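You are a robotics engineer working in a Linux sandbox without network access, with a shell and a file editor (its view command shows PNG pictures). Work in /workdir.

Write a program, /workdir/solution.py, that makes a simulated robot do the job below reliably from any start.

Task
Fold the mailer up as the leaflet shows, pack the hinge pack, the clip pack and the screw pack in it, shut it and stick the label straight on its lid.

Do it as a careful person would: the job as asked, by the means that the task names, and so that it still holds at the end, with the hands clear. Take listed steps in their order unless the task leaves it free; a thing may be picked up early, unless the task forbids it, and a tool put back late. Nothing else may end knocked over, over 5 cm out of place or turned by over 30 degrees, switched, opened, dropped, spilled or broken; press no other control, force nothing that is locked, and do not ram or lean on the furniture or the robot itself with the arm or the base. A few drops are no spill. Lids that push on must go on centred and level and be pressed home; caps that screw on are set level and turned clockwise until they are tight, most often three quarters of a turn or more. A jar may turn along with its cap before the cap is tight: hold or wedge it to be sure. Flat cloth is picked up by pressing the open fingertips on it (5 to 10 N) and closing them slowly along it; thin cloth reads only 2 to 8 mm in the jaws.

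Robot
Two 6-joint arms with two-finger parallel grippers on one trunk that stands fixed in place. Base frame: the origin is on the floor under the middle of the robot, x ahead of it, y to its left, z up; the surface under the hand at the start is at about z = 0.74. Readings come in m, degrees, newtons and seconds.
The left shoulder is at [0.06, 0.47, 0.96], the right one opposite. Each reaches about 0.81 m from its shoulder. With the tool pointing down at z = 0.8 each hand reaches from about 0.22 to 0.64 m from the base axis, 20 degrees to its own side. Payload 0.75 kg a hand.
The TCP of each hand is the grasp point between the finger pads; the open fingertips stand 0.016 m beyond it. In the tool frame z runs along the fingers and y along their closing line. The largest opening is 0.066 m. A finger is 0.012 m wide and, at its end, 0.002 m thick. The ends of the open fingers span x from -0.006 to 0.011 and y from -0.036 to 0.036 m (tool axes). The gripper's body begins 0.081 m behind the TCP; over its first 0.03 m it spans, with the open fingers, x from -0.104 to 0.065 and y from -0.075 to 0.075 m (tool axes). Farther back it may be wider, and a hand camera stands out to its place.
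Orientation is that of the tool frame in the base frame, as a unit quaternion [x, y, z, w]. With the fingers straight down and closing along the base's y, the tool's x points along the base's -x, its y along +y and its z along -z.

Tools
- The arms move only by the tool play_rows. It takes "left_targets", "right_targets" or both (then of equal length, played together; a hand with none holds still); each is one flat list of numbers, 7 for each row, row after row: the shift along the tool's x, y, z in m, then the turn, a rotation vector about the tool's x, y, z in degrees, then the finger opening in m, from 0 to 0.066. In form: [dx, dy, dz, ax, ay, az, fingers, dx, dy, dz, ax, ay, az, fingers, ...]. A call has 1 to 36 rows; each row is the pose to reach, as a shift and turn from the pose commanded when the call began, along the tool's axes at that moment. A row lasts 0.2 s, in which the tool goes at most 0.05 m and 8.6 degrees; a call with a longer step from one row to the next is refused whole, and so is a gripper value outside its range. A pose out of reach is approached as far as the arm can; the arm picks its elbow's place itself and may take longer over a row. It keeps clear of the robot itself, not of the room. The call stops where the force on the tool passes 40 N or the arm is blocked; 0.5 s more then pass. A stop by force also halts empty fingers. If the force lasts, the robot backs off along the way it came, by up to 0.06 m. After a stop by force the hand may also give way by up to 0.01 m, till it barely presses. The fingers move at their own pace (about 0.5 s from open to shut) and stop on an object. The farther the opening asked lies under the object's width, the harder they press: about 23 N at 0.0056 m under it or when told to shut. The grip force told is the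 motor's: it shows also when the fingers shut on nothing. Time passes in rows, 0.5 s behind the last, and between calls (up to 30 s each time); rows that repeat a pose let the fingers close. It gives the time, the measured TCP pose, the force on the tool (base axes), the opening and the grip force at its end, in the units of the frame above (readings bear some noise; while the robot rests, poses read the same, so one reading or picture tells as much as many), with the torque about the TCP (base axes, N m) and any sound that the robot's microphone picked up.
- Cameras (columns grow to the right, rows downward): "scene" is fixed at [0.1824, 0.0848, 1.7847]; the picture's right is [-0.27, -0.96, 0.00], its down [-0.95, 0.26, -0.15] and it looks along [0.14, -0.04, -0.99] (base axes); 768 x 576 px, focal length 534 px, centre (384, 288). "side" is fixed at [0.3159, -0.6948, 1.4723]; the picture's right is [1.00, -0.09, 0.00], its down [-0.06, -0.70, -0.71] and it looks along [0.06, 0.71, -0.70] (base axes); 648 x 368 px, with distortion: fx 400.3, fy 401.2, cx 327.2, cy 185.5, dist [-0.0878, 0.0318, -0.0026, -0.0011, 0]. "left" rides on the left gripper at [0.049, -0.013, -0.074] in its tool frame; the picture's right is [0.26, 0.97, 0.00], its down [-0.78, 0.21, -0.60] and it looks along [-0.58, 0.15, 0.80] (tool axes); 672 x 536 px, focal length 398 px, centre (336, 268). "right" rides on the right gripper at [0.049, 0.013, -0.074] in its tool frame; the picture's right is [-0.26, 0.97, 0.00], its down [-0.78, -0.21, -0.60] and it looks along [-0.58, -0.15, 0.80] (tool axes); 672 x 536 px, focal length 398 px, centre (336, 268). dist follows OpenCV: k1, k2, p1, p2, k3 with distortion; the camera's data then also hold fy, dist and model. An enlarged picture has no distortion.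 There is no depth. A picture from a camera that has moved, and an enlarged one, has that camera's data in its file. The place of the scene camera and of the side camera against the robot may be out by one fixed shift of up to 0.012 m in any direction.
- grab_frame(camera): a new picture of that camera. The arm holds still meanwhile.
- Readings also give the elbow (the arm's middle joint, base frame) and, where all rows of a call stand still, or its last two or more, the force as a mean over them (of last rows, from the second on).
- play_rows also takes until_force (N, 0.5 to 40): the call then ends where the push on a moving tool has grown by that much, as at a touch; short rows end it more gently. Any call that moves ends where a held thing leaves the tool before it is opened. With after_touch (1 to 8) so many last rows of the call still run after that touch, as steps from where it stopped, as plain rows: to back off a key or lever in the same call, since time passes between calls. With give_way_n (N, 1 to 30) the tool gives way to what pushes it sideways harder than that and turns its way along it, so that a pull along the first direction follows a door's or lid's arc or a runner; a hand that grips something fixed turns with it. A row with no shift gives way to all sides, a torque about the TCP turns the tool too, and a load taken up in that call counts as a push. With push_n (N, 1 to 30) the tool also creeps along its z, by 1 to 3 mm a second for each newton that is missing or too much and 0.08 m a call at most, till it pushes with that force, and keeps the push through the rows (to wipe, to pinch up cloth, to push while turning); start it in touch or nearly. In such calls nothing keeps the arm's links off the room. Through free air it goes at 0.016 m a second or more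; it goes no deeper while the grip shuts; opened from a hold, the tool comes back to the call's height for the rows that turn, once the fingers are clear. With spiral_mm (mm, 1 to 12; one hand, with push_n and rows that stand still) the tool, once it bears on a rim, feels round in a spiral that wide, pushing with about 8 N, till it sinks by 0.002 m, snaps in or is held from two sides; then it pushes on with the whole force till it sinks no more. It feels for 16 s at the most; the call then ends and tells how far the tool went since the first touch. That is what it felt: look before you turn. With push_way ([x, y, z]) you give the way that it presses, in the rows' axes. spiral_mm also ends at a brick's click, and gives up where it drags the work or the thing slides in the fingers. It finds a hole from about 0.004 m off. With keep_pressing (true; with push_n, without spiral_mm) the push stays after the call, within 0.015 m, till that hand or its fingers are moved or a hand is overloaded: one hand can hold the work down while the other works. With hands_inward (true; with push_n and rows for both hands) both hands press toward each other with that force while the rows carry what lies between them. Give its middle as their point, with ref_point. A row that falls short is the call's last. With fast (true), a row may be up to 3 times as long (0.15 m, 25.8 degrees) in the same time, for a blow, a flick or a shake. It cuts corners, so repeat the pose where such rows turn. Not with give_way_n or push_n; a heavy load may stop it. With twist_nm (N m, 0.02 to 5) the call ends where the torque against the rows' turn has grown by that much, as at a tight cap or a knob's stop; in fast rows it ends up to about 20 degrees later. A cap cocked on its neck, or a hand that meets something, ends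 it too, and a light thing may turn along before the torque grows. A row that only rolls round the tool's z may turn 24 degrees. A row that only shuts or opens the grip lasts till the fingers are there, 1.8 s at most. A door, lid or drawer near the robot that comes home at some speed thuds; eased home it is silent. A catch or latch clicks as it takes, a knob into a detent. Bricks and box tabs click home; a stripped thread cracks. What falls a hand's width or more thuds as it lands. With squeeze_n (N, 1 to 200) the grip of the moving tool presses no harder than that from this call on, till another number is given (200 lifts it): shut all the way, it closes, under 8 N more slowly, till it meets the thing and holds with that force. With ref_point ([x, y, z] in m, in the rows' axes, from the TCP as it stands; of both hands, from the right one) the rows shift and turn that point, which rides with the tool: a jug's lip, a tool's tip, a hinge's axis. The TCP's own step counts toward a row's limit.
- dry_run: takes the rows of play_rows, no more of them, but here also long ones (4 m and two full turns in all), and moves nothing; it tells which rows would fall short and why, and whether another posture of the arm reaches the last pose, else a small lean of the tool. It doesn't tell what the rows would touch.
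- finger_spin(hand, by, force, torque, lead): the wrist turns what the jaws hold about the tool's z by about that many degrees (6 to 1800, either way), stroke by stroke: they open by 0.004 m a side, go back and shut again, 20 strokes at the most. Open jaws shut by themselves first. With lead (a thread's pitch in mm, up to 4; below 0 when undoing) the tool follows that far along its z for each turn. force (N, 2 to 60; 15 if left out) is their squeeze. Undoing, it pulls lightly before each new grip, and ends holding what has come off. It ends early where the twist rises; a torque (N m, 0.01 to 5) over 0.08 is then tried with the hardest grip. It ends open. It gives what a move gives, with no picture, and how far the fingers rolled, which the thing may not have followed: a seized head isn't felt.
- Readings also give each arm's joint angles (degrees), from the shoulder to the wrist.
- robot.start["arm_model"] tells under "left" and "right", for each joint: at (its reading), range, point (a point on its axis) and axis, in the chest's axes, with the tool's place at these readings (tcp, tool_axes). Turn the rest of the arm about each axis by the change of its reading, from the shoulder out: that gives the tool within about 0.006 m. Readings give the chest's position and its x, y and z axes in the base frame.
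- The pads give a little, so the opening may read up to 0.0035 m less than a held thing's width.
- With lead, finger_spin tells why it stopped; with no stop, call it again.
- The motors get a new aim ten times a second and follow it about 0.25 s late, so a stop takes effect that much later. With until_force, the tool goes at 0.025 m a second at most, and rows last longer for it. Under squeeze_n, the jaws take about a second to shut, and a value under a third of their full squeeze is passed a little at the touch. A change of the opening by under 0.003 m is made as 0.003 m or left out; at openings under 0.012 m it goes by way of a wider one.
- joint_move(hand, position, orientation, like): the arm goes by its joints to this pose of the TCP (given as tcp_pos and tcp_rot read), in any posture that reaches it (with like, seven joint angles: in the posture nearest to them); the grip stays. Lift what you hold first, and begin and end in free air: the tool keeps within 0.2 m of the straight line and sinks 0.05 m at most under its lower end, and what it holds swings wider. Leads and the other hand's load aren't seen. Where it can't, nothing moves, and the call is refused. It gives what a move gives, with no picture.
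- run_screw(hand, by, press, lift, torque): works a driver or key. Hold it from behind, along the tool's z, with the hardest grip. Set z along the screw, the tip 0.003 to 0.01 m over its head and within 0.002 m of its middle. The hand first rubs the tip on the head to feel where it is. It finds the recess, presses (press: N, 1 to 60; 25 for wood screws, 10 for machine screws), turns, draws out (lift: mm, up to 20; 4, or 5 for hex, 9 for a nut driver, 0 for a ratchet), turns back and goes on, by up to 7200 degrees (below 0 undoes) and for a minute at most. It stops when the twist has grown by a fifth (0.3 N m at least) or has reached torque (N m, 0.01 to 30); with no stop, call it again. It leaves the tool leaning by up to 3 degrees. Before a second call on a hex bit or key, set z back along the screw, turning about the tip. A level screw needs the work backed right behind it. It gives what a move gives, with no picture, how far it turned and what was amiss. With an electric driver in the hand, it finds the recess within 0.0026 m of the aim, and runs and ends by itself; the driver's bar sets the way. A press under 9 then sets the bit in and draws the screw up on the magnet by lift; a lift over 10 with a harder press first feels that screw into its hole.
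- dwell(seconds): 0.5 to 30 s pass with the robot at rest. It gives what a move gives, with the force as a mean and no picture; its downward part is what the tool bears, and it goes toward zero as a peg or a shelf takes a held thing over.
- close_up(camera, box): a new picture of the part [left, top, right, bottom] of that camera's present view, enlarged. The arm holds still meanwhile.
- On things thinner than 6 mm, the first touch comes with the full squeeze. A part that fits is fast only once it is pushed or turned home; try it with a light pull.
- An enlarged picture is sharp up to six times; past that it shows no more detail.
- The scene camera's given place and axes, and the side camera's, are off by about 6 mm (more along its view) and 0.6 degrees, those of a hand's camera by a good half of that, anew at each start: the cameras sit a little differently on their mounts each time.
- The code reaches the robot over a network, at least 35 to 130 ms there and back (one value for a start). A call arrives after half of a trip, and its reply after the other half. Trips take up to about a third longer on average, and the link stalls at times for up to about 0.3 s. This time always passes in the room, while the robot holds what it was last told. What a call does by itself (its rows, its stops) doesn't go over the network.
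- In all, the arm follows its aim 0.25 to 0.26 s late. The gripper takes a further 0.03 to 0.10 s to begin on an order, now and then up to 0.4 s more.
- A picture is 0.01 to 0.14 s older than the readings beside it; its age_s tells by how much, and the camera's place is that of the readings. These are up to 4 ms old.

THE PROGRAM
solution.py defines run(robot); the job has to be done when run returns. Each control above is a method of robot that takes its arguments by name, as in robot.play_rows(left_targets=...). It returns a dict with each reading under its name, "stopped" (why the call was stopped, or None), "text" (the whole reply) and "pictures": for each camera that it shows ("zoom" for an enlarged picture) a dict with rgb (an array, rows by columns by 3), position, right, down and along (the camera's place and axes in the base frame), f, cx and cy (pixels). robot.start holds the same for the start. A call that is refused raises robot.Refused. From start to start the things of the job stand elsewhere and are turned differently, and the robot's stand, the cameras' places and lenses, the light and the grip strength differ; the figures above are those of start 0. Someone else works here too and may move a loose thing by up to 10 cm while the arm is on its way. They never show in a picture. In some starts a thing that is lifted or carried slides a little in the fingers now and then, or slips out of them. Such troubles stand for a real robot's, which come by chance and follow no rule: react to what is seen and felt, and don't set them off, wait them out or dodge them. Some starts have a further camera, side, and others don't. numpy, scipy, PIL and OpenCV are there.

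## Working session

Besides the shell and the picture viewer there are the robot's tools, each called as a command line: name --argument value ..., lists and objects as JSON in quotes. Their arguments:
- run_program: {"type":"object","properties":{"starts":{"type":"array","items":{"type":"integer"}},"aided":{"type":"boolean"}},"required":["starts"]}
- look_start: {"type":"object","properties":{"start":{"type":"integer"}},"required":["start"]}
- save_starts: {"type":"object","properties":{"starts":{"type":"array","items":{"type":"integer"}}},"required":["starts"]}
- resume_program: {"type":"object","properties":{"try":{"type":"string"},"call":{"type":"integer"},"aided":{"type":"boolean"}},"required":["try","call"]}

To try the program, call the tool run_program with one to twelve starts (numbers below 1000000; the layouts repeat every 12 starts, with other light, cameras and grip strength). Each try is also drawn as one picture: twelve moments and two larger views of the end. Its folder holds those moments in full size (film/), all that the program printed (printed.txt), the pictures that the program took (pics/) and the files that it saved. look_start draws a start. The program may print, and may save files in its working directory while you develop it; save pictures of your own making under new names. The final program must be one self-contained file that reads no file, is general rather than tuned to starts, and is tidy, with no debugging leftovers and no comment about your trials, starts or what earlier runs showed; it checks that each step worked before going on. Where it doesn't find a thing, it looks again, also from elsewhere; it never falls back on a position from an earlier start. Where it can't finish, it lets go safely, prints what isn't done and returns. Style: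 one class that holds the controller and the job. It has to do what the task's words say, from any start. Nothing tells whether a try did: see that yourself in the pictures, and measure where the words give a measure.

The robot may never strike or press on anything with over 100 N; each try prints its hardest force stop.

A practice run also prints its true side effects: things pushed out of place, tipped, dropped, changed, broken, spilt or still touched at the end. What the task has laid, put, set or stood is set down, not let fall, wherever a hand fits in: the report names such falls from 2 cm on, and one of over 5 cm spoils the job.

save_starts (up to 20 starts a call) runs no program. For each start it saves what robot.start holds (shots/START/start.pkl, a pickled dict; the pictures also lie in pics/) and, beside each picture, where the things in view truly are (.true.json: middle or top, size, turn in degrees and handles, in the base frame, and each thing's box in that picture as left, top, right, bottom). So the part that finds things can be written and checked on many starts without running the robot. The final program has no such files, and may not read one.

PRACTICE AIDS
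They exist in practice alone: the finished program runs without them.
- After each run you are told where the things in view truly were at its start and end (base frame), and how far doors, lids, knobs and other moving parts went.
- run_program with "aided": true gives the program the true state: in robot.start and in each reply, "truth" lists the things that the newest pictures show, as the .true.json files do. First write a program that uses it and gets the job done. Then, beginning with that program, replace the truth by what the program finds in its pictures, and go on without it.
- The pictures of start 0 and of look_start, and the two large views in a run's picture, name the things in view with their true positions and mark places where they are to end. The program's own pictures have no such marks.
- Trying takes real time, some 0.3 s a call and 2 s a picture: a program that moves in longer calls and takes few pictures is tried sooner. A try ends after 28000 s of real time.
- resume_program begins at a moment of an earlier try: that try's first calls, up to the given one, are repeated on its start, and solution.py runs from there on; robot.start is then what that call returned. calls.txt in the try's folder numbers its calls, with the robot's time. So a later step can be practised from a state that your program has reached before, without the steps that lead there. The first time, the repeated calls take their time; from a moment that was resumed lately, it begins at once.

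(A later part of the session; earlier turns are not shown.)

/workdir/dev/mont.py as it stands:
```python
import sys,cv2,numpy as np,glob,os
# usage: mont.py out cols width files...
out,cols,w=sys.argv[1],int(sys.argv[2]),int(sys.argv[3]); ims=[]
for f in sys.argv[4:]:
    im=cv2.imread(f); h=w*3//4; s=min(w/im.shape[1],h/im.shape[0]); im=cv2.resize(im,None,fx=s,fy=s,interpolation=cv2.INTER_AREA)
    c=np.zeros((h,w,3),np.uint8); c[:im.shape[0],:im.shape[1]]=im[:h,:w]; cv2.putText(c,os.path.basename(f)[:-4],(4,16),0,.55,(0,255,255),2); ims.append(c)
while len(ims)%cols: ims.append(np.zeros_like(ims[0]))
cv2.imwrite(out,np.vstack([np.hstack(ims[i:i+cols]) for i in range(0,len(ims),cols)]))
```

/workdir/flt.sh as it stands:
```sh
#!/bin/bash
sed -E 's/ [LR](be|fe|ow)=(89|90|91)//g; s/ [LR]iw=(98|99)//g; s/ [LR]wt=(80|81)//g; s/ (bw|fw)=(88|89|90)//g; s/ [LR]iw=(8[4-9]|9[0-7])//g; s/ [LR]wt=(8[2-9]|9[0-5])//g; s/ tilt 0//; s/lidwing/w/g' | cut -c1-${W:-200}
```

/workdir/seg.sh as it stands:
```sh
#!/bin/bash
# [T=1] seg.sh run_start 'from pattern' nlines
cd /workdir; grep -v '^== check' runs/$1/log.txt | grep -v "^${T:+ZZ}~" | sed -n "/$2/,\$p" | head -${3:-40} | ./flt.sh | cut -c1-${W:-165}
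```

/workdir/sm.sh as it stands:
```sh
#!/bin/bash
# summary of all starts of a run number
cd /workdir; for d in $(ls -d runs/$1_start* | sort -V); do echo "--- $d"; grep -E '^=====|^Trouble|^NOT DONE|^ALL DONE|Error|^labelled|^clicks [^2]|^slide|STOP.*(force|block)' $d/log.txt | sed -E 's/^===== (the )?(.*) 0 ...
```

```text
truly, at the start (base frame, m): mailer middle [0.508, 0.097, 0.741], turned 86.0 degrees; hinge pack middle [0.343, 0.304, 0.748], turned 1.0 degrees; mailer inside top [0.504, 0.098, 0.743], turned 86.0 degrees; clip pack middle [0.611, 0.439, 0.748], turned -79.0 degrees; screw pack middle [0.447, 0.422, 0.748], turned -105.0 degrees; label middle [0.46, -0.365, 0.815], turned -56.0 degrees; mailer right inner wall middle [0.52, 0.284, 0.741], turned to 0.0 degrees (shut 90.0, open 0.0); mailer right wall top middle [0.518, 0.254, 0.741], turned to 0.0 degrees (shut 90.0, open 0.0); mailer left lid wing middle [0.339, 0.001, 0.741], turned to 0.0 degrees (shut 90.0, open 0.0); mailer right outer wall middle [0.516, 0.223, 0.741], turned to -0.0 degrees (shut 90.0, open 0.0); mailer right back ear middle [0.436, 0.221, 0.741], turned to 0.0 degrees (shut 90.0, open 0.0); mailer tuck flap middle [0.271, 0.113, 0.741], turned to -0.0 degrees (shut 90.0, open 0.0); mailer lid middle [0.347, 0.108, 0.741], turned to -0.0 degrees (shut 90.0, open 0.0); mailer left back ear middle [0.42, -0.016, 0.741], turned to 0.0 degrees (shut 90.0, open 0.0); mailer right lid wing middle [0.353, 0.215, 0.741], turned to 0.0 degrees (shut 90.0, open 0.0); mailer right front ear middle [0.595, 0.211, 0.741], turned to -0.0 degrees (shut 90.0, open 0.0)
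truly, at the end (base frame, m): mailer middle [0.384, 0.05, 0.741], turned -94.0 degrees; hinge pack middle [0.388, 0.001, 0.751], turned 179.0 degrees; mailer inside top [0.388, 0.05, 0.743], turned -94.0 degrees; clip pack middle [0.399, 0.101, 0.751], turned -6.0 degrees; screw pack middle [0.387, 0.053, 0.751], turned 177.0 degrees; label middle [0.46, -0.365, 0.815], turned -56.0 degrees; label feeder middle [0.493, -0.343, 0.777], turned -56.0 degrees; mailer left lid wing middle [0.426, 0.133, 0.85], turned to 94.0 degrees (shut 90.0, open 0.0); mailer left wall top middle [0.39, 0.145, 0.796], turned to 92.3 degrees (shut 90.0, open 0.0); mailer left front ear middle [0.36, 0.147, 0.768], turned to 89.5 degrees (shut 90.0, open 0.0); mailer left outer wall middle [0.39, 0.148, 0.769], turned to 89.5 degrees (shut 90.0, open 0.0); mailer left inner wall middle [0.39, 0.141, 0.769], turned to 86.9 degrees (shut 90.0, open 0.0); mailer left back ear middle [0.421, 0.143, 0.768], turned to 89.5 degrees (shut 90.0, open 0.0); mailer tuck flap middle [0.42, 0.047, 0.912], turned to 65.4 degrees (shut 90.0, open 0.0); mailer lid middle [0.44, 0.046, 0.849], turned to -1.0 degrees (shut 90.0, open 0.0); mailer right lid wing middle [0.415, -0.036, 0.85], turned to 100.2 degrees (shut 90.0, open 0.0)
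truly, parts that move: mailer right inner wall turns from 90 (shut) to 0 (open) degrees: 0 at the start, 0 to 108.6 on the way, 86.4 at the end; mailer right wall top turns from 90 (shut) to 0 (open) degrees: 0 at the start, -0.1 to 99 on the way, 92.8 at the end; mailer left lid wing turns from 90 (shut) to 0 (open) degrees: 0 at the start, -0.7 to 166.3 on the way, 94 at the end; mailer right outer wall turns from 90 (shut) to 0 (open) degrees: -0 at the start, -0 to 90.5 on the way, 89.5 at the end; mailer right back ear turns from 90 (shut) to 0 (open) degrees: 0 at the start, -12.7 to 148.4 on the way, 89.5 at the end; mailer tuck flap turns from 90 (shut) to 0 (open) degrees: -0 at the start, -0 to 114.2 on the way, 65.4 at the end; mailer lid turns from 90 (shut) to 0 (open) degrees: -0 at the start, -4.8 to 8.4 on the way, -1 at the end; mailer left back ear turns from 90 (shut) to 0 (open) degrees: 0 at the start, -27.6 to 142.5 on the way, 89.5 at the end

start 31: the program ran to its end; ended at 1216 s after 666 calls; force stops 0; side effects: none; picture: runs/099_start31/film.png
truly, at the start (base frame, m): mailer middle [0.354, -0.072, 0.741], turned -92.0 degrees; hinge pack middle [0.525, 0.358, 0.748], turned 7.0 degrees; mailer inside top [0.358, -0.073, 0.743], turned -92.0 degrees; clip pack middle [0.441, 0.271, 0.748], turned 37.0 degrees; screw pack middle [0.287, 0.274, 0.748], turned -92.0 degrees; label middle [0.458, -0.408, 0.815], turned -115.0 degrees; mailer front wall middle [0.273, -0.069, 0.741], turned to 0.0 degrees (shut 90.0, open 0.0); mailer right outer wall middle [0.35, -0.198, 0.741], turned to -0.0 degrees (shut 90.0, open 0.0); mailer right front ear middle [0.27, -0.188, 0.741], turned to -0.0 degrees (shut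 90.0, open 0.0); mailer back wall middle [0.436, -0.075, 0.741], turned to -0.0 degrees (shut 90.0, open 0.0); mailer right wall top middle [0.348, -0.229, 0.741], turned to 0.0 degrees (shut 90.0, open 0.0); mailer right back ear middle [0.43, -0.194, 0.741], turned to 0.0 degrees (shut 90.0, open 0.0); mailer left inner wall middle [0.361, 0.115, 0.741], turned to 0.0 degrees (shut 90.0, open 0.0); mailer right inner wall middle [0.347, -0.259, 0.741], turned to 0.0 degrees (shut 90.0, open 0.0); mailer left wall top middle [0.36, 0.084, 0.741], turned to 0.0 degrees (shut 90.0, open 0.0); mailer left outer wall middle [0.359, 0.054, 0.741], turned to -0.0 degrees (shut 90.0, open 0.0)
truly, at the end (base frame, m): mailer middle [0.391, 0.034, 0.741], turned -87.0 degrees; hinge pack middle [0.397, -0.011, 0.751], turned 3.0 degrees; mailer inside top [0.395, 0.035, 0.743], turned -87.0 degrees; clip pack middle [0.394, 0.092, 0.751], turned 1.0 degrees; screw pack middle [0.395, 0.04, 0.751], turned -178.0 degrees; label middle [0.394, 0.013, 0.796], turned -88.0 degrees; label feeder middle [0.494, -0.425, 0.777], turned -115.0 degrees; mailer left wall top middle [0.386, 0.129, 0.797], turned to 82.0 degrees (shut 90.0, open 0.0); mailer left front ear middle [0.356, 0.128, 0.768], turned to 89.5 degrees (shut 90.0, open 0.0); mailer left outer wall middle [0.386, 0.133, 0.769], turned to 89.5 degrees (shut 90.0, open 0.0); mailer left inner wall middle [0.386, 0.126, 0.77], turned to 97.2 degrees (shut 90.0, open 0.0); mailer left lid wing middle [0.388, 0.117, 0.775], turned to 101.2 degrees (shut 90.0, open 0.0); mailer left back ear middle [0.416, 0.131, 0.767], turned to 89.5 degrees (shut 90.0, open 0.0); mailer right wall top middle [0.396, -0.061, 0.796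], turned to 93.3 degrees (shut 90.0, open 0.0); mailer right front ear middle [0.365, -0.062, 0.768], turned to 89.5 degrees (shut 90.0, open 0.0); mailer right outer wall middle [0.396, -0.064, 0.769], turned to 89.5 degrees (shut 90.0, open 0.0)
truly, parts that move: mailer front wall turns from 90 (shut) to 0 (open) degrees: 0 at the start, 0 to 157 on the way, 89.4 at the end; mailer right outer wall turns from 90 (shut) to 0 (open) degrees: -0 at the start, -0 to 90.5 on the way, 89.5 at the end; mailer right front ear turns from 90 (shut) to 0 (open) degrees: -0 at the start, -65.7 to 160.1 on the way, 89.5 at the end; mailer back wall turns from 90 (shut) to 0 (open) degrees: -0 at the start, -0 to 147.6 on the way, 91 at the end; mailer right wall top turns from 90 (shut) to 0 (open) degrees: 0 at the start, -0.1 to 99 on the way, 93.3 at the end; mailer right back ear turns from 90 (shut) to 0 (open) degrees: 0 at the start, -12.7 to 152.4 on the way, 89.5 at the end; mailer left inner wall turns from 90 (shut) to 0 (open) degrees: 0 at the start, 0 to 101 on the way, 97.2 at the end; mailer right inner wall turns from 90 (shut) to 0 (open) degrees: 0 at the start, 0 to 109.4 on the way, 85.9 at the end

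start 32: the program ran to its end; ended at 870 s after 474 calls; force stops 4, the hardest at 59 N; side effects: none; picture: runs/099_start32/film.png
truly, at the start (base frame, m): mailer middle [0.362, 0.045, 0.741], turned -106.0 degrees; hinge pack middle [0.403, 0.446, 0.748], turned 23.0 degrees; mailer inside top [0.365, 0.044, 0.743], turned -106.0 degrees; clip pack middle [0.505, 0.281, 0.748], turned -174.0 degrees; screw pack middle [0.555, 0.214, 0.748], turned 92.0 degrees; label middle [0.396, -0.329, 0.815], turned -90.0 degrees; mailer right outer wall middle [0.328, -0.076, 0.741], turned to -0.0 degrees (shut 90.0, open 0.0); mailer right wall top middle [0.32, -0.106, 0.741], turned to 0.0 degrees (shut 90.0, open 0.0); mailer right back ear middle [0.407, -0.09, 0.741], turned to 0.0 degrees (shut 90.0, open 0.0); mailer right front ear middle [0.253, -0.047, 0.741], turned to -0.0 degrees (shut 90.0, open 0.0); mailer right inner wall middle [0.311, -0.135, 0.741], turned to 0.0 degrees (shut 90.0, open 0.0); mailer back wall middle [0.44, 0.024, 0.741], turned to -0.0 degrees (shut 90.0, open 0.0); mailer front wall middle [0.283, 0.067, 0.741], turned to 0.0 degrees (shut 90.0, open 0.0); mailer right lid wing middle [0.489, -0.101, 0.741], turned to 0.0 degrees (shut 90.0, open 0.0); mailer lid middle [0.517, 0.002, 0.741], turned to -0.0 degrees (shut 90.0, open 0.0); mailer left outer wall middle [0.395, 0.167, 0.741], turned to -0.0 degrees (shut 90.0, open 0.0)
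truly, at the end (base frame, m): mailer middle [0.371, 0.038, 0.741], turned -90.0 degrees; hinge pack middle [0.403, 0.446, 0.748], turned 23.0 degrees; mailer inside top [0.375, 0.038, 0.743], turned -90.0 degrees; clip pack middle [0.505, 0.288, 0.748], turned 177.0 degrees; screw pack middle [0.309, 0.293, 0.748], turned 92.0 degrees; label middle [0.396, -0.329, 0.815], turned -90.0 degrees; label feeder middle [0.436, -0.329, 0.777], turned -90.0 degrees; mailer left lid wing middle [0.424, 0.145, 0.85], turned to 6.8 degrees (shut 90.0, open 0.0); mailer left wall top middle [0.371, 0.134, 0.797], turned to 80.8 degrees (shut 90.0, open 0.0); mailer right inner wall middle [0.37, -0.147, 0.75], turned to 18.0 degrees (shut 90.0, open 0.0); mailer left front ear middle [0.34, 0.134, 0.768], turned to 89.5 degrees (shut 90.0, open 0.0); mailer left outer wall middle [0.371, 0.137, 0.769], turned to 89.5 degrees (shut 90.0, open 0.0); mailer left inner wall middle [0.371, 0.13, 0.771], turned to 98.4 degrees (shut 90.0, open 0.0); mailer left back ear middle [0.402, 0.133, 0.768], turned to 89.5 degrees (shut 90.0, open 0.0); mailer right wall top middle [0.37, -0.119, 0.742], turned to 0.3 degrees (shut 90.0, open 0.0); mailer right lid wing middle [0.426, -0.069, 0.85], turned to 0.1 degrees (shut 90.0, open 0.0)
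truly, parts that move: mailer right outer wall turns from 90 (shut) to 0 (open) degrees: -0 at the start, -0 to 9.4 on the way, 0.1 at the end; mailer right wall top turns from 90 (shut) to 0 (open) degrees: 0 at the start, -1.3 to 14.8 on the way, 0.3 at the end; mailer right back ear turns from 90 (shut) to 0 (open) degrees: 0 at the start, -12.3 to 151.2 on the way, 89.7 at the end; mailer right front ear turns from 90 (shut) to 0 (open) degrees: -0 at the start, -53.1 to 164.7 on the way, 93.5 at the end; mailer right inner wall turns from 90 (shut) to 0 (open) degrees: 0 at the start, 0 to 37.7 on the way, 18 at the end; mailer back wall turns from 90 (shut) to 0 (open) degrees: -0 at the start, -0 to 147.6 on the way, 89.1 at the end; mailer front wall turns from 90 (shut) to 0 (open) degrees: 0 at the start, 0 to 153.2 on the way, 88.8 at the end; mailer right lid wing turns from 90 (shut) to 0 (open) degrees: 0 at the start, 0 to 0.1 on the way, 0.1 at the end

start 33: the program ran to its end; ended at 1285 s after 736 calls; force stops 0; side effects: none; picture: runs/099_start33/film.png
truly, at the start (base frame, m): mailer middle [0.315, -0.093, 0.741], turned -113.0 degrees; hinge pack middle [0.574, 0.249, 0.748], turned 100.0 degrees; mailer inside top [0.319, -0.094, 0.743], turned -113.0 degrees; clip pack middle [0.352, 0.274, 0.748], turned 154.0 degrees; screw pack middle [0.239, 0.28, 0.748], turned -44.0 degrees; label middle [0.536, -0.411, 0.815], turned -113.0 degrees; mailer back wall middle [0.39, -0.125, 0.741], turned to -0.0 degrees (shut 90.0, open 0.0); mailer right outer wall middle [0.266, -0.209, 0.741], turned to -0.0 degrees (shut 90.0, open 0.0); mailer right back ear middle [0.342, -0.233, 0.741], turned to 0.0 degrees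 (shut 90.0, open 0.0); mailer front wall middle [0.241, -0.061, 0.741], turned to 0.0 degrees (shut 90.0, open 0.0); mailer right wall top middle [0.254, -0.237, 0.741], turned to 0.0 degrees (shut 90.0, open 0.0); mailer right front ear middle [0.195, -0.17, 0.741], turned to -0.0 degrees (shut 90.0, open 0.0); mailer lid middle [0.464, -0.156, 0.741], turned to -0.0 degrees (shut 90.0, open 0.0); mailer right inner wall middle [0.242, -0.265, 0.741], turned to 0.0 degrees (shut 90.0, open 0.0); mailer right lid wing middle [0.422, -0.255, 0.741], turned to 0.0 degrees (shut 90.0, open 0.0); mailer left outer wall middle [0.365, 0.023, 0.741], turned to -0.0 degrees (shut 90.0, open 0.0)
truly, at the end (base frame, m): mailer middle [0.395, 0.035, 0.741], turned -89.0 degrees; hinge pack middle [0.401, -0.012, 0.751], turned 3.0 degrees; mailer inside top [0.399, 0.035, 0.743], turned -89.0 degrees; clip pack middle [0.402, 0.087, 0.751], turned 0.0 degrees; screw pack middle [0.404, 0.038, 0.751], turned -179.0 degrees; label middle [0.394, 0.013, 0.796], turned -89.0 degrees; mailer left wall top middle [0.393, 0.131, 0.797], turned to 82.3 degrees (shut 90.0, open 0.0); mailer left front ear middle [0.362, 0.13, 0.768], turned to 89.5 degrees (shut 90.0, open 0.0); label feeder middle [0.573, -0.427, 0.777], turned -113.0 degrees; mailer left outer wall middle [0.393, 0.134, 0.769], turned to 89.5 degrees (shut 90.0, open 0.0); mailer left inner wall middle [0.393, 0.127, 0.77], turned to 96.9 degrees (shut 90.0, open 0.0); mailer left lid wing middle [0.394, 0.118, 0.775], turned to 101.9 degrees (shut 90.0, open 0.0); mailer left back ear middle [0.423, 0.131, 0.767], turned to 89.5 degrees (shut 90.0, open 0.0); mailer right wall top middle [0.396, -0.06, 0.796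], turned to 93.6 degrees (shut 90.0, open 0.0); mailer right front ear middle [0.366, -0.06, 0.768], turned to 89.5 degrees (shut 90.0, open 0.0); mailer right outer wall middle [0.396, -0.063, 0.769], turned to 89.5 degrees (shut 90.0, open 0.0)
truly, parts that move: mailer back wall turns from 90 (shut) to 0 (open) degrees: -0 at the start, -0 to 147.7 on the way, 91.1 at the end; mailer right outer wall turns from 90 (shut) to 0 (open) degrees: -0 at the start, -0 to 90.6 on the way, 89.5 at the end; mailer right back ear turns from 90 (shut) to 0 (open) degrees: 0 at the start, -13 to 152.4 on the way, 89.5 at the end; mailer front wall turns from 90 (shut) to 0 (open) degrees: 0 at the start, 0 to 156.7 on the way, 89.4 at the end; mailer right wall top turns from 90 (shut) to 0 (open) degrees: 0 at the start, -0.2 to 99 on the way, 93.6 at the end; mailer right front ear turns from 90 (shut) to 0 (open) degrees: -0 at the start, -64.8 to 164.4 on the way, 89.5 at the end; mailer lid turns from 90 (shut) to 0 (open) degrees: -0 at the start, -5 to 91.5 on the way, 91.5 at the end; mailer right inner wall turns from 90 (shut) to 0 (open) degrees: 0 at the start, 0 to 109.2 on the way, 85.6 at the end

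start 34: the program ran to its end; ended at 253 s after 194 calls; force stops 0; side effects: none; picture: runs/099_start34/film.png
truly, at the start (base frame, m): mailer middle [0.409, -0.11, 0.741], turned 58.0 degrees; hinge pack middle [0.45, 0.251, 0.748], turned -151.0 degrees; mailer inside top [0.406, -0.108, 0.743], turned 58.0 degrees; clip pack middle [0.342, 0.339, 0.748], turned -58.0 degrees; screw pack middle [0.627, 0.353, 0.748], turned -71.0 degrees; label middle [0.432, -0.352, 0.815], turned -99.0 degrees; mailer right lid wing middle [0.327, 0.066, 0.741], turned to 0.0 degrees (shut 90.0, open 0.0); mailer right back ear middle [0.403, 0.033, 0.741], turned to 0.0 degrees (shut 90.0, open 0.0); mailer right inner wall middle [0.507, 0.049, 0.741], turned to 0.0 degrees (shut 90.0, open 0.0); mailer left lid wing middle [0.215, -0.116, 0.741], turned to 0.0 degrees (shut 90.0, open 0.0); mailer left back ear middle [0.278, -0.169, 0.741], turned to 0.0 degrees (shut 90.0, open 0.0); mailer back wall middle [0.339, -0.067, 0.741], turned to -0.0 degrees (shut 90.0, open 0.0); mailer right wall top middle [0.491, 0.023, 0.741], turned to 0.0 degrees (shut 90.0, open 0.0); mailer lid middle [0.272, -0.025, 0.741], turned to -0.0 degrees (shut 90.0, open 0.0); mailer right outer wall middle [0.475, -0.003, 0.741], turned to -0.0 degrees (shut 90.0, open 0.0); mailer left outer wall middle [0.343, -0.217, 0.741], turned to -0.0 degrees (shut 90.0, open 0.0)
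truly, at the end (base frame, m): mailer middle [0.34, -0.016, 0.742], turned -90.0 degrees; hinge pack middle [0.474, 0.17, 0.748], turned -150.0 degrees; mailer inside top [0.344, -0.016, 0.743], turned -90.0 degrees; clip pack middle [0.342, 0.339, 0.748], turned -58.0 degrees; screw pack middle [0.627, 0.353, 0.748], turned -71.0 degrees; label middle [0.432, -0.352, 0.815], turned -99.0 degrees; mailer left inner wall middle [0.34, 0.171, 0.742], turned to -0.0 degrees (shut 90.0, open 0.0); mailer left wall top middle [0.34, 0.141, 0.742], turned to 0.0 degrees (shut 90.0, open 0.0); mailer left back ear middle [0.42, 0.102, 0.742], turned to 0.2 degrees (shut 90.0, open 0.0); mailer left outer wall middle [0.34, 0.11, 0.742], turned to 0.0 degrees (shut 90.0, open 0.0); mailer left lid wing middle [0.502, 0.091, 0.742], turned to 0.1 degrees (shut 90.0, open 0.0); mailer left front ear middle [0.259, 0.102, 0.742], turned to 0.1 degrees (shut 90.0, open 0.0); label feeder middle [0.472, -0.358, 0.777], turned -99.0 degrees; mailer back wall middle [0.421, -0.016, 0.742], turned to -0.0 degrees (shut 90.0, open 0.0); mailer lid middle [0.501, -0.016, 0.742], turned to 0.0 degrees (shut 90.0, open 0.0); mailer right inner wall middle [0.34, -0.203, 0.742], turned to -0.0 degrees (shut 90.0, open 0.0)
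truly, parts that move: mailer right lid wing turns from 90 (shut) to 0 (open) degrees: 0 at the start, 0 to 0.2 on the way, 0.1 at the end; mailer right back ear turns from 90 (shut) to 0 (open) degrees: 0 at the start, 0 to 0.1 on the way, 0.1 at the end; mailer right inner wall turns from 90 (shut) to 0 (open) degrees: 0 at the start, 0 to 0 on the way, -0 at the end; mailer left lid wing turns from 90 (shut) to 0 (open) degrees: 0 at the start, 0 to 0.1 on the way, 0.1 at the end; mailer left back ear turns from 90 (shut) to 0 (open) degrees: 0 at the start, 0 to 0.2 on the way, 0.2 at the end; mailer back wall turns from 90 (shut) to 0 (open) degrees: -0 at the start, -0.1 to -0 on the way, -0 at the end; mailer right wall top turns from 90 (shut) to 0 (open) degrees: 0 at the start, 0 to 0 on the way, -0 at the end; mailer lid turns from 90 (shut) to 0 (open) degrees: -0 at the start, -0 to -0 on the way, 0 at the end

start 35: the program ran to its end; ended at 4 s after 5 calls; force stops 0; side effects: none; picture: runs/099_start35/film.png
truly, at the start (base frame, m): mailer middle [0.342, 0.01, 0.741], turned -81.0 degrees; hinge pack middle [0.405, 0.233, 0.748], turned 148.0 degrees; mailer inside top [0.346, 0.011, 0.743], turned -81.0 degrees; clip pack middle [0.309, 0.279, 0.748], turned -5.0 degrees; screw pack middle [0.574, 0.427, 0.748], turned 124.0 degrees; label middle [0.455, -0.428, 0.815], turned -66.0 degrees; mailer right outer wall middle [0.362, -0.114, 0.741], turned to -0.0 degrees (shut 90.0, open 0.0); mailer right wall top middle [0.367, -0.145, 0.741], turned to 0.0 degrees (shut 90.0, open 0.0); mailer right front ear middle [0.282, -0.12, 0.741], turned to -0.0 degrees (shut 90.0, open 0.0); mailer right back ear middle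 [0.44, -0.095, 0.741], turned to 0.0 degrees (shut 90.0, open 0.0); mailer right inner wall middle [0.371, -0.175, 0.741], turned to 0.0 degrees (shut 90.0, open 0.0); mailer front wall middle [0.262, -0.003, 0.741], turned to -0.0 degrees (shut 90.0, open 0.0); mailer back wall middle [0.423, 0.023, 0.741], turned to -0.0 degrees (shut 90.0, open 0.0); mailer right lid wing middle [0.519, -0.07, 0.741], turned to 0.0 degrees (shut 90.0, open 0.0); mailer lid middle [0.502, 0.035, 0.741], turned to -0.0 degrees (shut 90.0, open 0.0); mailer left inner wall middle [0.313, 0.195, 0.741], turned to 0.0 degrees (shut 90.0, open 0.0)
truly, at the end (base frame, m): mailer middle [0.342, 0.01, 0.741], turned -81.0 degrees; hinge pack middle [0.405, 0.233, 0.748], turned 148.0 degrees; mailer inside top [0.346, 0.011, 0.743], turned -81.0 degrees; clip pack middle [0.309, 0.279, 0.748], turned -5.0 degrees; screw pack middle [0.574, 0.427, 0.748], turned 124.0 degrees; label middle [0.455, -0.428, 0.815], turned -66.0 degrees; label feeder middle [0.492, -0.411, 0.777], turned -66.0 degrees; mailer left inner wall middle [0.313, 0.195, 0.741], turned to 0.0 degrees (shut 90.0, open 0.0); mailer right inner wall middle [0.371, -0.175, 0.741], turned to 0.0 degrees (shut 90.0, open 0.0); mailer left wall top middle [0.317, 0.165, 0.741], turned to 0.0 degrees (shut 90.0, open 0.0); mailer right wall top middle [0.367, -0.145, 0.741], turned to 0.0 degrees (shut 90.0, open 0.0); mailer left outer wall middle [0.322, 0.134, 0.741], turned to -0.0 degrees (shut 90.0, open 0.0); mailer right front ear middle [0.282, -0.12, 0.741], turned to -0.0 degrees (shut 90.0, open 0.0); mailer left back ear middle [0.403, 0.14, 0.741], turned to 0.0 degrees (shut 90.0, open 0.0); mailer right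 outer wall middle [0.362, -0.114, 0.741], turned to -0.0 degrees (shut 90.0, open 0.0); mailer left front ear middle [0.244, 0.114, 0.741], turned to -0.0 degrees (shut 90.0, open 0.0)
truly, parts that move: mailer right outer wall turns from 90 (shut) to 0 (open) degrees: -0 at the start, -0 to -0 on the way, -0 at the end; mailer right wall top turns from 90 (shut) to 0 (open) degrees: 0 at the start, 0 to 0 on the way, 0 at the end; mailer right front ear turns from 90 (shut) to 0 (open) degrees: -0 at the start, -0 to -0 on the way, -0 at the end; mailer right back ear turns from 90 (shut) to 0 (open) degrees: 0 at the start, 0 to 0 on the way, 0 at the end; mailer right inner wall turns from 90 (shut) to 0 (open) degrees: 0 at the start, 0 to 0 on the way, 0 at the end; mailer front wall turns from 90 (shut) to 0 (open) degrees: -0 at the start, -0 to -0 on the way, -0 at the end; mailer back wall turns from 90 (shut) to 0 (open) degrees: -0 at the start, -0 to -0 on the way, -0 at the end; mailer right lid wing turns from 90 (shut) to 0 (open) degrees: 0 at the start, 0 to 0 on the way, 0 at the end
```

```bash
cd /workdir; ./sm.sh 099 | cut -c1-1100
```

```text
--- runs/099_start24
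walls; left ears; left side wall; STOP 288 stopped in row 1 (left hand): the force on the tool passed its limit at 45 N (the readings are from after the stop); the commanded pose is no Trouble with the left side wall: stopped in row 1 (left hand): the force on the tool passed its limit at 45 N (the readings are from after the stop);  **left side wall 1@294; left inner wall; right end; hinge pack; clip pack; screw pack; tuck flap; left wing; right wing; shutting the lid; label; labelled (array([22.1 ,  0.51, 56.81]), np.float64(-0.4802747954286133)) 1.0 pressing the label down; ALL DONE 
--- runs/099_start25
walls; left end; right end; hinge pack; clip pack; screw pack; tuck flap; left wing; right wing; shutting the lid; Trouble with shutting the lid: a hand finds nothing to press on **shutting the lid 1@593; Trouble with shutting the lid: a hand finds nothing to press on **shutting the lid 2@605; Trouble with shutting the lid: a hand finds nothing to press on **shutting the lid 3@620; Trouble with shutting the lid: a hand finds nothing to press on NOT DONE shutting the lid 4 tries did not do it 
--- runs/099_start26
walls; left end; right ears; right side wall; STOP 402 stopped in row 28 (right hand): the force on the tool passed its limit at 51 N (the readings are from after the stop); the commanded pose is  Trouble with the right side wall: stopped in row 28 (right hand): the force on the tool passed its limit at 51 N (the readings are from after the stop **right side wall 1@408; STOP 424 stopped in row 28 (right hand): the force on the tool passed its limit at 60 N (the readings are from after the stop); the commanded pose is  Trouble with the right side wall: stopped in row 28 (right hand): the force on the tool passed its limit at 60 N (the readings are from after the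 stop **right side wall 2@430; STOP 446 stopped in row 28 (right hand): the force on the tool passed its limit at 40 N (the readings are from after the stop); the commanded pose is  Trouble with the right side wall: stopped in row 28 (right hand): the force on the tool passed its limit at 40 N (the readings are from after the stop **right side wall 3@452; STOP 471 stopped in row 28 (right hand): the force on the tool passed its
--- runs/099_start27
walls; left end; right end; hinge pack; clip pack; screw pack; tuck flap; left wing; right wing; shutting the lid; **shutting the lid 1@624; label; labelled (array([20.97,  1.6 , 56.64]), np.float64(-0.10723683210284207)) 1.0 pressing the label down; ALL DONE 
--- runs/099_start28
slide clip pack [466.33 250.03 756.67] [460.   290.   756.67] NOT DONE finding the blank a hand finds nothing to press on 
--- runs/099_start29
slide clip pack [486.09 264.2  756.52] [480.   290.   756.52] walls; left end; right end; hinge pack; clip pack; screw pack; tuck flap; left wing; right wing; shutting the lid; label; labelled (array([19.99, -1.24, 55.94]), np.float64(0.4706136497113391)) 1.0 pressing the label down; ALL DONE 
--- runs/099_start30
walls; left end; right end; hinge pack; clip pack; screw pack; tuck flap; left wing; right wing; shutting the lid; Trouble with shutting the lid: a hand finds nothing to press on **shutting the lid 1@630; Trouble with shutting the lid: a hand finds nothing to press on **shutting the lid 2@645; Trouble with shutting the lid: a hand finds nothing to press on **shutting the lid 3@658; Trouble with shutting the lid: a hand finds nothing to press on NOT DONE shutting the lid 4 tries did not do it 
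--- runs/099_start31
walls; left end; right end; hinge pack; clip pack; screw pack; tuck flap; left wing; right wing; shutting the lid; label; labelled (array([21.46,  2.38, 56.87]), np.float64(-0.5158270879636575)) 1.0 pressing the label down; ALL DONE 
--- runs/099_start32
slide screw pack [563.46 206.25 756.31] [320.   290.   756.31] walls; left end; right ears; right side wall; STOP 412 stopped in row 28 (right hand): the force on the tool passed its limit at 40 N (the readings are from after the stop); the commanded pose is  Trouble with the right side wall: stopped in row 28 (right hand): the force on the tool passed its limit at 40 N (the readings are from after the stop **right side wall 1@418; STOP 430 stopped in row 28 (right hand): the force on the tool passed its limit at 59 N (the readings are from after the stop); the commanded pose is  Trouble with the right side wall: stopped in row 28 (right hand): the force on the tool passed its limit at 59 N (the readings are from after the stop **right side wall 2@436; STOP 448 stopped in row 28 (right hand): the force on the tool passed its limit at 40 N (the readings are from after the stop); the commanded pose is  Trouble with the right side wall: stopped in row 28 (right hand): the force on the tool passed its limit at 40 N (the readings are from after the stop **right side wall 3@454; STOP 467 s
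--- runs/099_start33
slide hinge pack [569.19 254.   756.74] [500.   290.   756.74] walls; left end; right end; hinge pack; clip pack; screw pack; tuck flap; left wing; right wing; shutting the lid; label; labelled (array([23.17, -0.93, 56.56]), np.float64(-0.08727288784359644)) 1.0 pressing the label down; ALL DONE 
--- runs/099_start34
slide hinge pack [444.09 249.46 756.65] [440.   290.   756.65] NOT DONE finding the blank a hand finds nothing to press on 
--- runs/099_start35
NOT DONE finding the blank the blank is not to be seen 
```

```bash
cd /workdir; T=1 W=150 ./seg.sh 099_start26 'right side wall 0' 24 | cut -d'|' -f1; echo; T=1 W=150 ./seg.sh 099_start24 'left side wall 0' 24 | cut -d'|' -f1; echo;  T=1 W=170 ./seg.sh 099_start25 'shutting the lid 0' 30; echo;  T=1 W=170 ./seg.sh 099_start30 'shutting the lid 0' 14
```

```text
===== the right side wall 0 388 714.9
~ 390 t=720.8 l p=[-102.1  -16.4   10.4] e=[ 0.9 -2.4 -0.6] F=[0. 0. 0.] op=60
~ 391 t=721.6 l p=[-103.1  -14.3   10.5] e=[-0.1 -0.3 -0.5] F=[0. 0. 0.] op=60
~ 392 t=723.4 l p=[-103.2  -14.2    2.8] e=[-0.2 -0.2 -0.2] F=[  0.   0. -20.] op=59
~ 394 t=726.9 l p=[-103.3  -14.2    2.8] e=[-0.3 -0.2 -0.2] F=[  0.   0. -20.] op=59 
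~ 395 t=727.7 l p=[-103.3  -14.2    2.8] e=[-0.3 -0.2 -0.2] F=[  0.   0. -20.] op=59 
~ 396 t=729.1 l p=[-103.3  -14.1    2.6] e=[-0.3 -0.1 -0.4] F=[  0.   0. -20.] op=60 
~ 397 t=730.5 l p=[-102.8  -14.4    2.5] e=[ 0.2 -0.4 -0.5] F=[  2.4  -0.  -20. ] op=58 
~ 398 t=731.5 l p=[-102.8  -14.4    2.5] e=[ 0.2 -0.4 -0.5] F=[  2.4  -0.  -20. ] op=58 
~ 399 t=732.6 l p=[-102.   -14.8    2.4] e=[ 1.  -0.8 -0.6] F=[  3.2  -0.  -20. ] op=57 
~ 400 t=737.0 l p=[-103.   -14.8    2.6] e=[-0.  -0.8 -0.4] F=[  1.9  -0.  -20. ] op=59 
crank 4.0 -0.3 0.6 [ 0.9  -1.6  -0.43]
~ 401 t=738.2 l p=[-103.3  -14.6    2.8] e=[-0.3 -0.6 -0.2] F=[  0.  -0. -20.] op=60 
STOP 402 stopped in row 28 (right hand): the force on the tool passed its limit at 51 N (the readings are from after the stop); the commanded pose is 
Trouble with the right side wall: stopped in row 28 (right hand): the force on the tool passed its limit at 51 N (the readings are from after the stop
~ 403 t=751.6 l p=[-100.4  -18.8   85.2] e=[2.8 2.4 7.6] F=[0. 0. 0.] op=66
~ 404 t=754.0 r p=[267.1  -7.7 130.8] e=[ 0.7 -1.2 -2.7] F=[0. 0. 0.] op=66
     fit 0.972 [377.3  38.1] -87.5 front=90 back=88 outerR=3 topR=2 innerR=4
===== the right side wall 1 408 759.4
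~ 410 t=767.0 l p=[-103.5  -13.1   11.7] e=[-0.5  0.9  0.7] F=[0. 0. 0.] op=60
~ 411 t=767.9 l p=[-103.8  -14.    10.6] e=[-0.8  0.  -0.4] F=[0. 0. 0.] op=60
~ 412 t=768.8 l p=[-103.4  -14.9    9.1] e=[-0.4 -0.9 -1.9] F=[0. 0. 0.] op=60
~ 413 t=769.6 l p=[-103.7  -16.4   10.4] e=[-0.7 -2.4 -0.6] F=[0. 0. 0.] op=60
~ 414 t=770.4 l p=[-102.1  -13.2   10.7] e=[ 0.9  0.8 -0.3] F=[0. 0. 0.] op=60

===== the left side wall 0 282 463.1
~ 284 t=474.9 l p=[-73.4  -6.4  25.6] e=[ 6.6  7.6 14.6] F=[0. 0. 0.] op=0 
~ 285 t=475.7 l p=[-72.3  -5.8  24.7] e=[ 7.7  8.2 13.7] F=[0. 0. 0.] op=0 
~ 286 t=476.5 l p=[-72.5  -5.6  24.2] e=[ 7.5  8.4 13.2] F=[0. 0. 0.] op=0 
~ 287 t=477.4 l p=[-72.8  -5.   23. ] e=[ 7.2  9.  12. ] F=[0. 0. 0.] op=0
STOP 288 stopped in row 1 (left hand): the force on the tool passed its limit at 45 N (the readings are from after the stop); the commanded pose is no
~ 288 t=478.4 l p=[-72.9  -5.3  22.9] e=[0. 0. 0.] F=[0. 0. 0.] op=0 
Trouble with the left side wall: stopped in row 1 (left hand): the force on the tool passed its limit at 45 N (the readings are from after the stop); 
~ 289 t=481.2 l p=[-89.8 -12.1  92.7] e=[-0.7 -0.1 -2.8] F=[0. 0. 0.] op=10
~ 290 t=484.2 r p=[ 91.3 -23.3  84.1] e=[-1.1 -0.4 -1.4] F=[0. 0. 0.] op=10
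     fit 0.955 [376.3 -13.4] -84.9 front=90 back=87 outerL=0 topL=0 innerL=2
===== the left side wall 1 294 488.2
~ 296 t=496.7 l p=[-83.9 -10.2  10.5] e=[-3.9  3.8 -0.5] F=[0. 0. 0.] op=0 
~ 297 t=497.5 l p=[-77.8 -13.6  11.8] e=[2.2 0.4 0.8] F=[0. 0. 0.] op=0 
~ 298 t=498.2 l p=[-77.5 -14.4  12. ] e=[ 2.5 -0.4  1. ] F=[0. 0. 0.] op=0 
~ 299 t=499.1 l p=[-80.2 -14.8  11.7] e=[-0.2 -0.8  0.7] F=[0. 0. 0.] op=0 
~ 300 t=499.9 l p=[-80.6 -13.5  11.5] e=[-0.6  0.5  0.5] F=[0. 0. 0.] op=0 
~ 301 t=501.3 l p=[-80.3 -12.5   2.5] e=[-0.3  1.5 -0.5] F=[  0.   0. -12.] op=0 
~ 302 t=502.4 l p=[-79.1 -11.    2.3] e=[-0.1 -7.7 -0.7] F=[  0.3   2.6 -12. ] op=0 
~ 303 t=503.4 l p=[-79.   -7.3   2.4] e=[-0.  -4.  -0.6] F=[  0.3   3.7 -12. ] op=0 
~ 304 t=504.4 l p=[-80.5  -2.8   2.1] e=[-1.5  0.5 -0.9] F=[  0.3   4.2 -12. ] op=0 
~ 305 t=505.4 l p=[-80.5  -2.6   2.1] e=[-1.5  0.7 -0.9] F=[  0.3   4.2 -12. ] op=0 
~ 306 t=507.8 l p=[-79.   -2.   31.7] e=[ 0.   1.3 -1.3] F=[0. 0. 0.] op=10 
     fit 0.905 [377.8  -9. ] -84.8 front=86 back=84

===== shutting the lid 0 578 1045.0
~ 580 t=1049.4 r p=[ 94.8 -31.6  69.1] e=[-0.2 -1.6  0.1] F=[0. 0. 0.] op=28
~ 581 t=1050.2 r p=[ 93.7 -29.1  70.4] e=[-1.3  0.9  1.4] F=[0. 0. 0.] op=28
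~ 582 t=1050.9 r p=[ 95.8 -30.4  67.2] e=[ 0.8 -0.4 -1.8] F=[0. 0. 0.] op=28
~ 583 t=1051.7 r p=[ 94.9 -28.6  70.3] e=[-0.1  1.4  1.3] F=[0. 0. 0.] op=28
~ 584 t=1052.4 r p=[ 95.  -28.9  70. ] e=[-0.   1.1  1. ] F=[0. 0. 0.] op=28
~ 585 t=1054.2 r p=[108.  -45.4  27.7] e=[ 13.  -15.4 -33.3] F=[ -1.3   0.  -16. ] op=28
Trouble with shutting the lid: a hand finds nothing to press on
~ 586 t=1057.6 r p=[152.9 -29.8  97.7] e=[-1.5  0.2  0.3] F=[0. 0. 0.] op=38
     fit 0.974 [383.4  38.2] -91.4 front=90 back=93 lid=-6
     fit 0.745 [380.1  37.6] -91.3 front=90 back=90 lid=-2
     fit 0.974 [383.4  38.2] -91.4 front=90 back=91
===== shutting the lid 1 593 1065.9
~ 595 t=1069.6 r p=[ 96.8 -29.9  69.4] e=[1.8 0.1 0.4] F=[0. 0. 0.] op=28
~ 596 t=1070.4 r p=[ 95.2 -30.   69.3] e=[0.2 0.  0.3] F=[0. 0. 0.] op=28
~ 597 t=1072.2 r p=[104.3 -45.1  30.2] e=[  9.3 -15.1 -30.8] F=[ -1.3   0.  -16. ] op=28
Trouble with shutting the lid: a hand finds nothing to press on
~ 598 t=1075.5 r p=[151.5 -28.7  96.8] e=[-2.9  1.3 -0.7] F=[0. 0. 0.] op=38
     fit 0.957 [383.6  44.3] -92.5 front=90 back=94 lid=-6
     fit 0.762 [380.   43.8] -92.5 front=90 back=90 lid=-2
     fit 0.96 [383.6  44.2] -92.5 front=90 back=91
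===== shutting the lid 2 605 1084.1
~ 607 t=1088.0 r p=[ 95.9 -29.8  68.1] e=[ 0.9  0.2 -0.9] F=[0. 0. 0.] op=28
~ 608 t=1088.8 r p=[ 95.1 -28.2  69.4] e=[0.1 1.8 0.4] F=[0. 0. 0.] op=28
~ 609 t=1089.6 r p=[ 94.2 -30.1  69.3] e=[-0.8 -0.1  0.3] F=[0. 0. 0.] op=28
~ 610 t=1090.3 r p=[ 94.  -29.6  69.6] e=[-1.   0.4  0.6] F=[0. 0. 0.] op=28
~ 611 t=1091.1 r p=[ 94.1 -30.   69.2] e=[-0.9 -0.   0.2] F=[0. 0. 0.] op=28
~ 612 t=1092.8 r p=[109.2 -42.6  29.9] e=[ 14.2 -12.6 -31.1] F=[ -1.3   0.  -16. ] op=28
Trouble with shutting the lid: a hand finds nothing to press on
~ 613 t=1096.0 r p=[152.8 -31.3  98.5] e=[-1.6 -1.3  1.1] F=[0. 0. 0.] op=38

===== shutting the lid 0 616 1131.5
~ 618 t=1136.2 r p=[ 95.8 -29.7  68.2] e=[ 0.8  0.3 -0.8] F=[0. 0. 0.] op=28
~ 619 t=1137.1 r p=[ 94.1 -29.5  68.5] e=[-0.9  0.5 -0.5] F=[0. 0. 0.] op=28
~ 620 t=1138.0 r p=[ 95.  -31.2  68.7] e=[-0.  -1.2 -0.3] F=[0. 0. 0.] op=28
~ 621 t=1138.8 r p=[ 95.3 -30.3  68.9] e=[ 0.3 -0.3 -0.1] F=[0. 0. 0.] op=28
~ 622 t=1140.7 r p=[109.2 -41.5  30.2] e=[ 14.2 -11.5 -30.8] F=[ -1.3   0.  -16. ] op=28
Trouble with shutting the lid: a hand finds nothing to press on
~ 623 t=1144.1 r p=[153.4 -29.5  98.5] e=[-1.   0.5  1. ] F=[0. 0. 0.] op=38
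     fit 0.956 [381.9  39.2] -91.6 front=90 back=90 lid=-2
     fit 0.894 [381.6  39.1] -91.9 front=90 back=89 lid=-2
     fit 0.975 [381.9  39.2] -91.6 front=90 back=89
===== shutting the lid 1 630 1152.5
~ 632 t=1156.7 r p=[ 95.7 -29.8  68.1] e=[ 0.7  0.2 -0.9] F=[0. 0. 0.] op=28
~ 633 t=1157.5 r p=[ 94.8 -29.8  68.2] e=[-0.2  0.2 -0.8] F=[0. 0. 0.] op=28
```

```bash
cd /workdir; T=1 W=150 ./seg.sh 099_start28 'locate hinge' 24 | cut -d'|' -f1; T=1 W=150 ./seg.sh 099_start34 'locate hinge' 24; ls runs/099_start35 runs/099_start35/pics; python3 dev/mont.py tmp/a.png 2 640 runs/099_start35/pics/*scene*.png | tail -1
```

```text
locate hinge pack (array([327.8 , 293.24, 739.67]), np.float64(47.767243233228314), array([70, 42, 17])) 28.231127602930584
locate clip pack (array([466.33, 250.03, 739.67]), np.float64(147.9089491860926), array([70, 36, 17])) 18.056302505546732
slide clip pack [466.33 250.03 756.67] [460.   290.   756.67]
~ 186 t=235.0 l p=[-266.4  126.8   24.6] e=[-0.7  0.7 -0.4] F=[0. 0. 0.] op=0
~ 187 t=235.8 l p=[-265.   125.    24.4] e=[ 0.7 -1.2 -0.6] F=[0. 0. 0.] op=0
~ 188 t=236.6 l p=[-265.5  125.4   24.9] e=[ 0.2 -0.8 -0.1] F=[0. 0. 0.] op=0
~ 189 t=237.4 l p=[-266.3  125.1   24.1] e=[-0.6 -1.  -0.9] F=[0. 0. 0.] op=0
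~ 190 t=238.2 l p=[-266.1  126.2   23.6] e=[-0.4  0.  -1.4] F=[0. 0. 0.] op=0
~ 191 t=239.4 l p=[-267.5  124.4   11.9] e=[-1.8 -1.7 -5.1] F=[ 0.  0. -6.] op=0
~ 192 t=240.2 l p=[-267.5  124.3    6.6] e=[-1.8 -1.8 -5.3] F=[ 0.  0. -6.] op=0
~ 193 t=241.0 l p=[-267.4  124.6    2.8] e=[-1.8 -1.5 -3.8] F=[ 0.  0. -6.] op=0
NOT DONE finding the blank a hand finds nothing to press on
~ 194 t=244.0 l p=[-273.8  116.3   79.8] e=[-0.5  1.3 -0.3] F=[0. 0. 0.] op=10
locate hinge pack (array([444.09, 249.46, 739.65]), np.float64(29.01893736784187), array([70, 42, 17])) 25.319012456821792
slide hinge pack [444.09 249.46 756.65] [440.   290.   756.65]
~ 189 t=246.6 l p=[-265.7  109.    25. ] e=[ 0.6  0.4 -0. ] F=[0. 0. 0.] op=0
~ 190 t=247.8 l p=[-268.8  103.2   10.7] e=[-2.4 -5.5 -6.3] F=[ 0.  0. -6.] op=0
~ 191 t=248.7 l p=[-268.9  102.8    5.1] e=[-2.6 -5.8 -5.6] F=[ 0.  0. -6.] op=0
~ 192 t=249.5 l p=[-269.3  102.6   -1.1] e=[-3.  -6.  -6.2] F=[ 0.  0. -6.] op=0
NOT DONE finding the blank a hand finds nothing to press on
~ 193 t=252.6 l p=[-273.9   97.8   77.7] e=[ 0.3  0.3 -0.9] F=[0. 0. 0.] op=10
runs/099_start35:
calls.txt
ck_end.pkl
film
film.png
log.txt
pics
printed.txt
s001_end_scene.png
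solution.py

runs/099_start35/pics:
000_left.json
000_left.png
000_right.json
000_right.png
000_scene.json
000_scene.png
000_side.json
000_side.png
004_scene.json
004_scene.png
005_zoom.json
005_zoom.png
```

```bash
cd /workdir; ls runs/099_start24/s*.png | tail -50 | head -12; python3 dev/mont.py tmp/a.png 2 640 runs/099_start35/pics/004_scene.png runs/099_start35/pics/000_side.png runs/099_start26/film/$(ls runs/099_start26/film | tail -1) runs/099_start26/s0*_end_scene.png; ls runs/099_start26/film;  T=1 W=130 ./seg.sh 099_start24 'left ears 0' 40 | grep -v '^~' ; grep -E '^~ 40[0-4]' runs/099_start26/log.txt; sed -n '402,404p' runs/099_start26/calls.txt | cut -c1-300
```

```text
runs/099_start24/s001_look.png
runs/099_start24/s002_look.png
runs/099_start24/s003_look.png
runs/099_start24/s004_look.png
runs/099_start24/s005_look.png
runs/099_start24/s006_look.png
runs/099_start24/s007_look.png
runs/099_start24/s008_look.png
runs/099_start24/s009_look.png
runs/099_start24/s010_look.png
runs/099_start24/s011_look.png
runs/099_start24/s012_look.png
00_0s.png
01_35s.png
02_81s.png
03_106s.png
04_164s.png
05_195s.png
06_315s.png
07_453s.png
08_561s.png
09_656s.png
10_813s.png
11_904s.png
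===== the left ears 0 251 371.9
held t=404.8 l p=[-64.9 -35.3  28. ] err=[ 0.5 -3.9 -0.6] rot=[ 0.3  0.1 -0.9] op=0.0
  more 1.8 1.0
held t=429.9 l p=[-66.8  35.3  29.4] err=[-1.4  3.   0.1] rot=[0.  0.  0.7] op=0.0
nudged t=441.2 l p=[-72.2  52.   69.9] err=[-2.2  3.5  0.5] rot=[0.7 0.2 0.1] op=0.0
nudged t=454.7 l p=[-72.1 -61.   46.6] err=[ 3.9 -9.  -1.1] rot=[-0.3  0.1 -0.9] op=0.0
     fit 0.946 [378.5 -16.3] -84.8 front=90 back=87 frontEL=91 backEL=87
===== the left side wall 0 282 463.1
STOP 288 stopped in row 1 (left hand): the force on the tool passed its limit at 45 N (the readings are from after the stop); the 
Trouble with the left side wall: stopped in row 1 (left hand): the force on the tool passed its limit at 45 N (the readings are fr
     fit 0.955 [376.3 -13.4] -84.9 front=90 back=87 outerL=0 topL=0 innerL=2
~ 400 t=737.0 l p=[-103.   -14.8    2.6] e=[-0.  -0.8 -0.4] F=[  1.9  -0.  -20. ] op=59 | r p=[163.   -9.6  45.6] e=[ 0.9 -1.6 -0.4] F=[-2.4  0.  -0.8] op=66
~ 401 t=738.2 l p=[-103.3  -14.6    2.8] e=[-0.3 -0.6 -0.2] F=[  0.  -0. -20.] op=60 | r p=[189.4  -7.6  46. ] e=[ 0.4  0.4 -0. ] F=[0. 0. 0.] op=66
~ 403 t=751.6 l p=[-100.4  -18.8   85.2] e=[2.8 2.4 7.6] F=[0. 0. 0.] op=66
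~ 404 t=754.0 r p=[267.1  -7.7 130.8] e=[ 0.7 -1.2 -2.7] F=[0. 0. 0.] op=66
402 748.8 s play_rows
403 751.6 s play_rows
404 754.0 s play_rows
```

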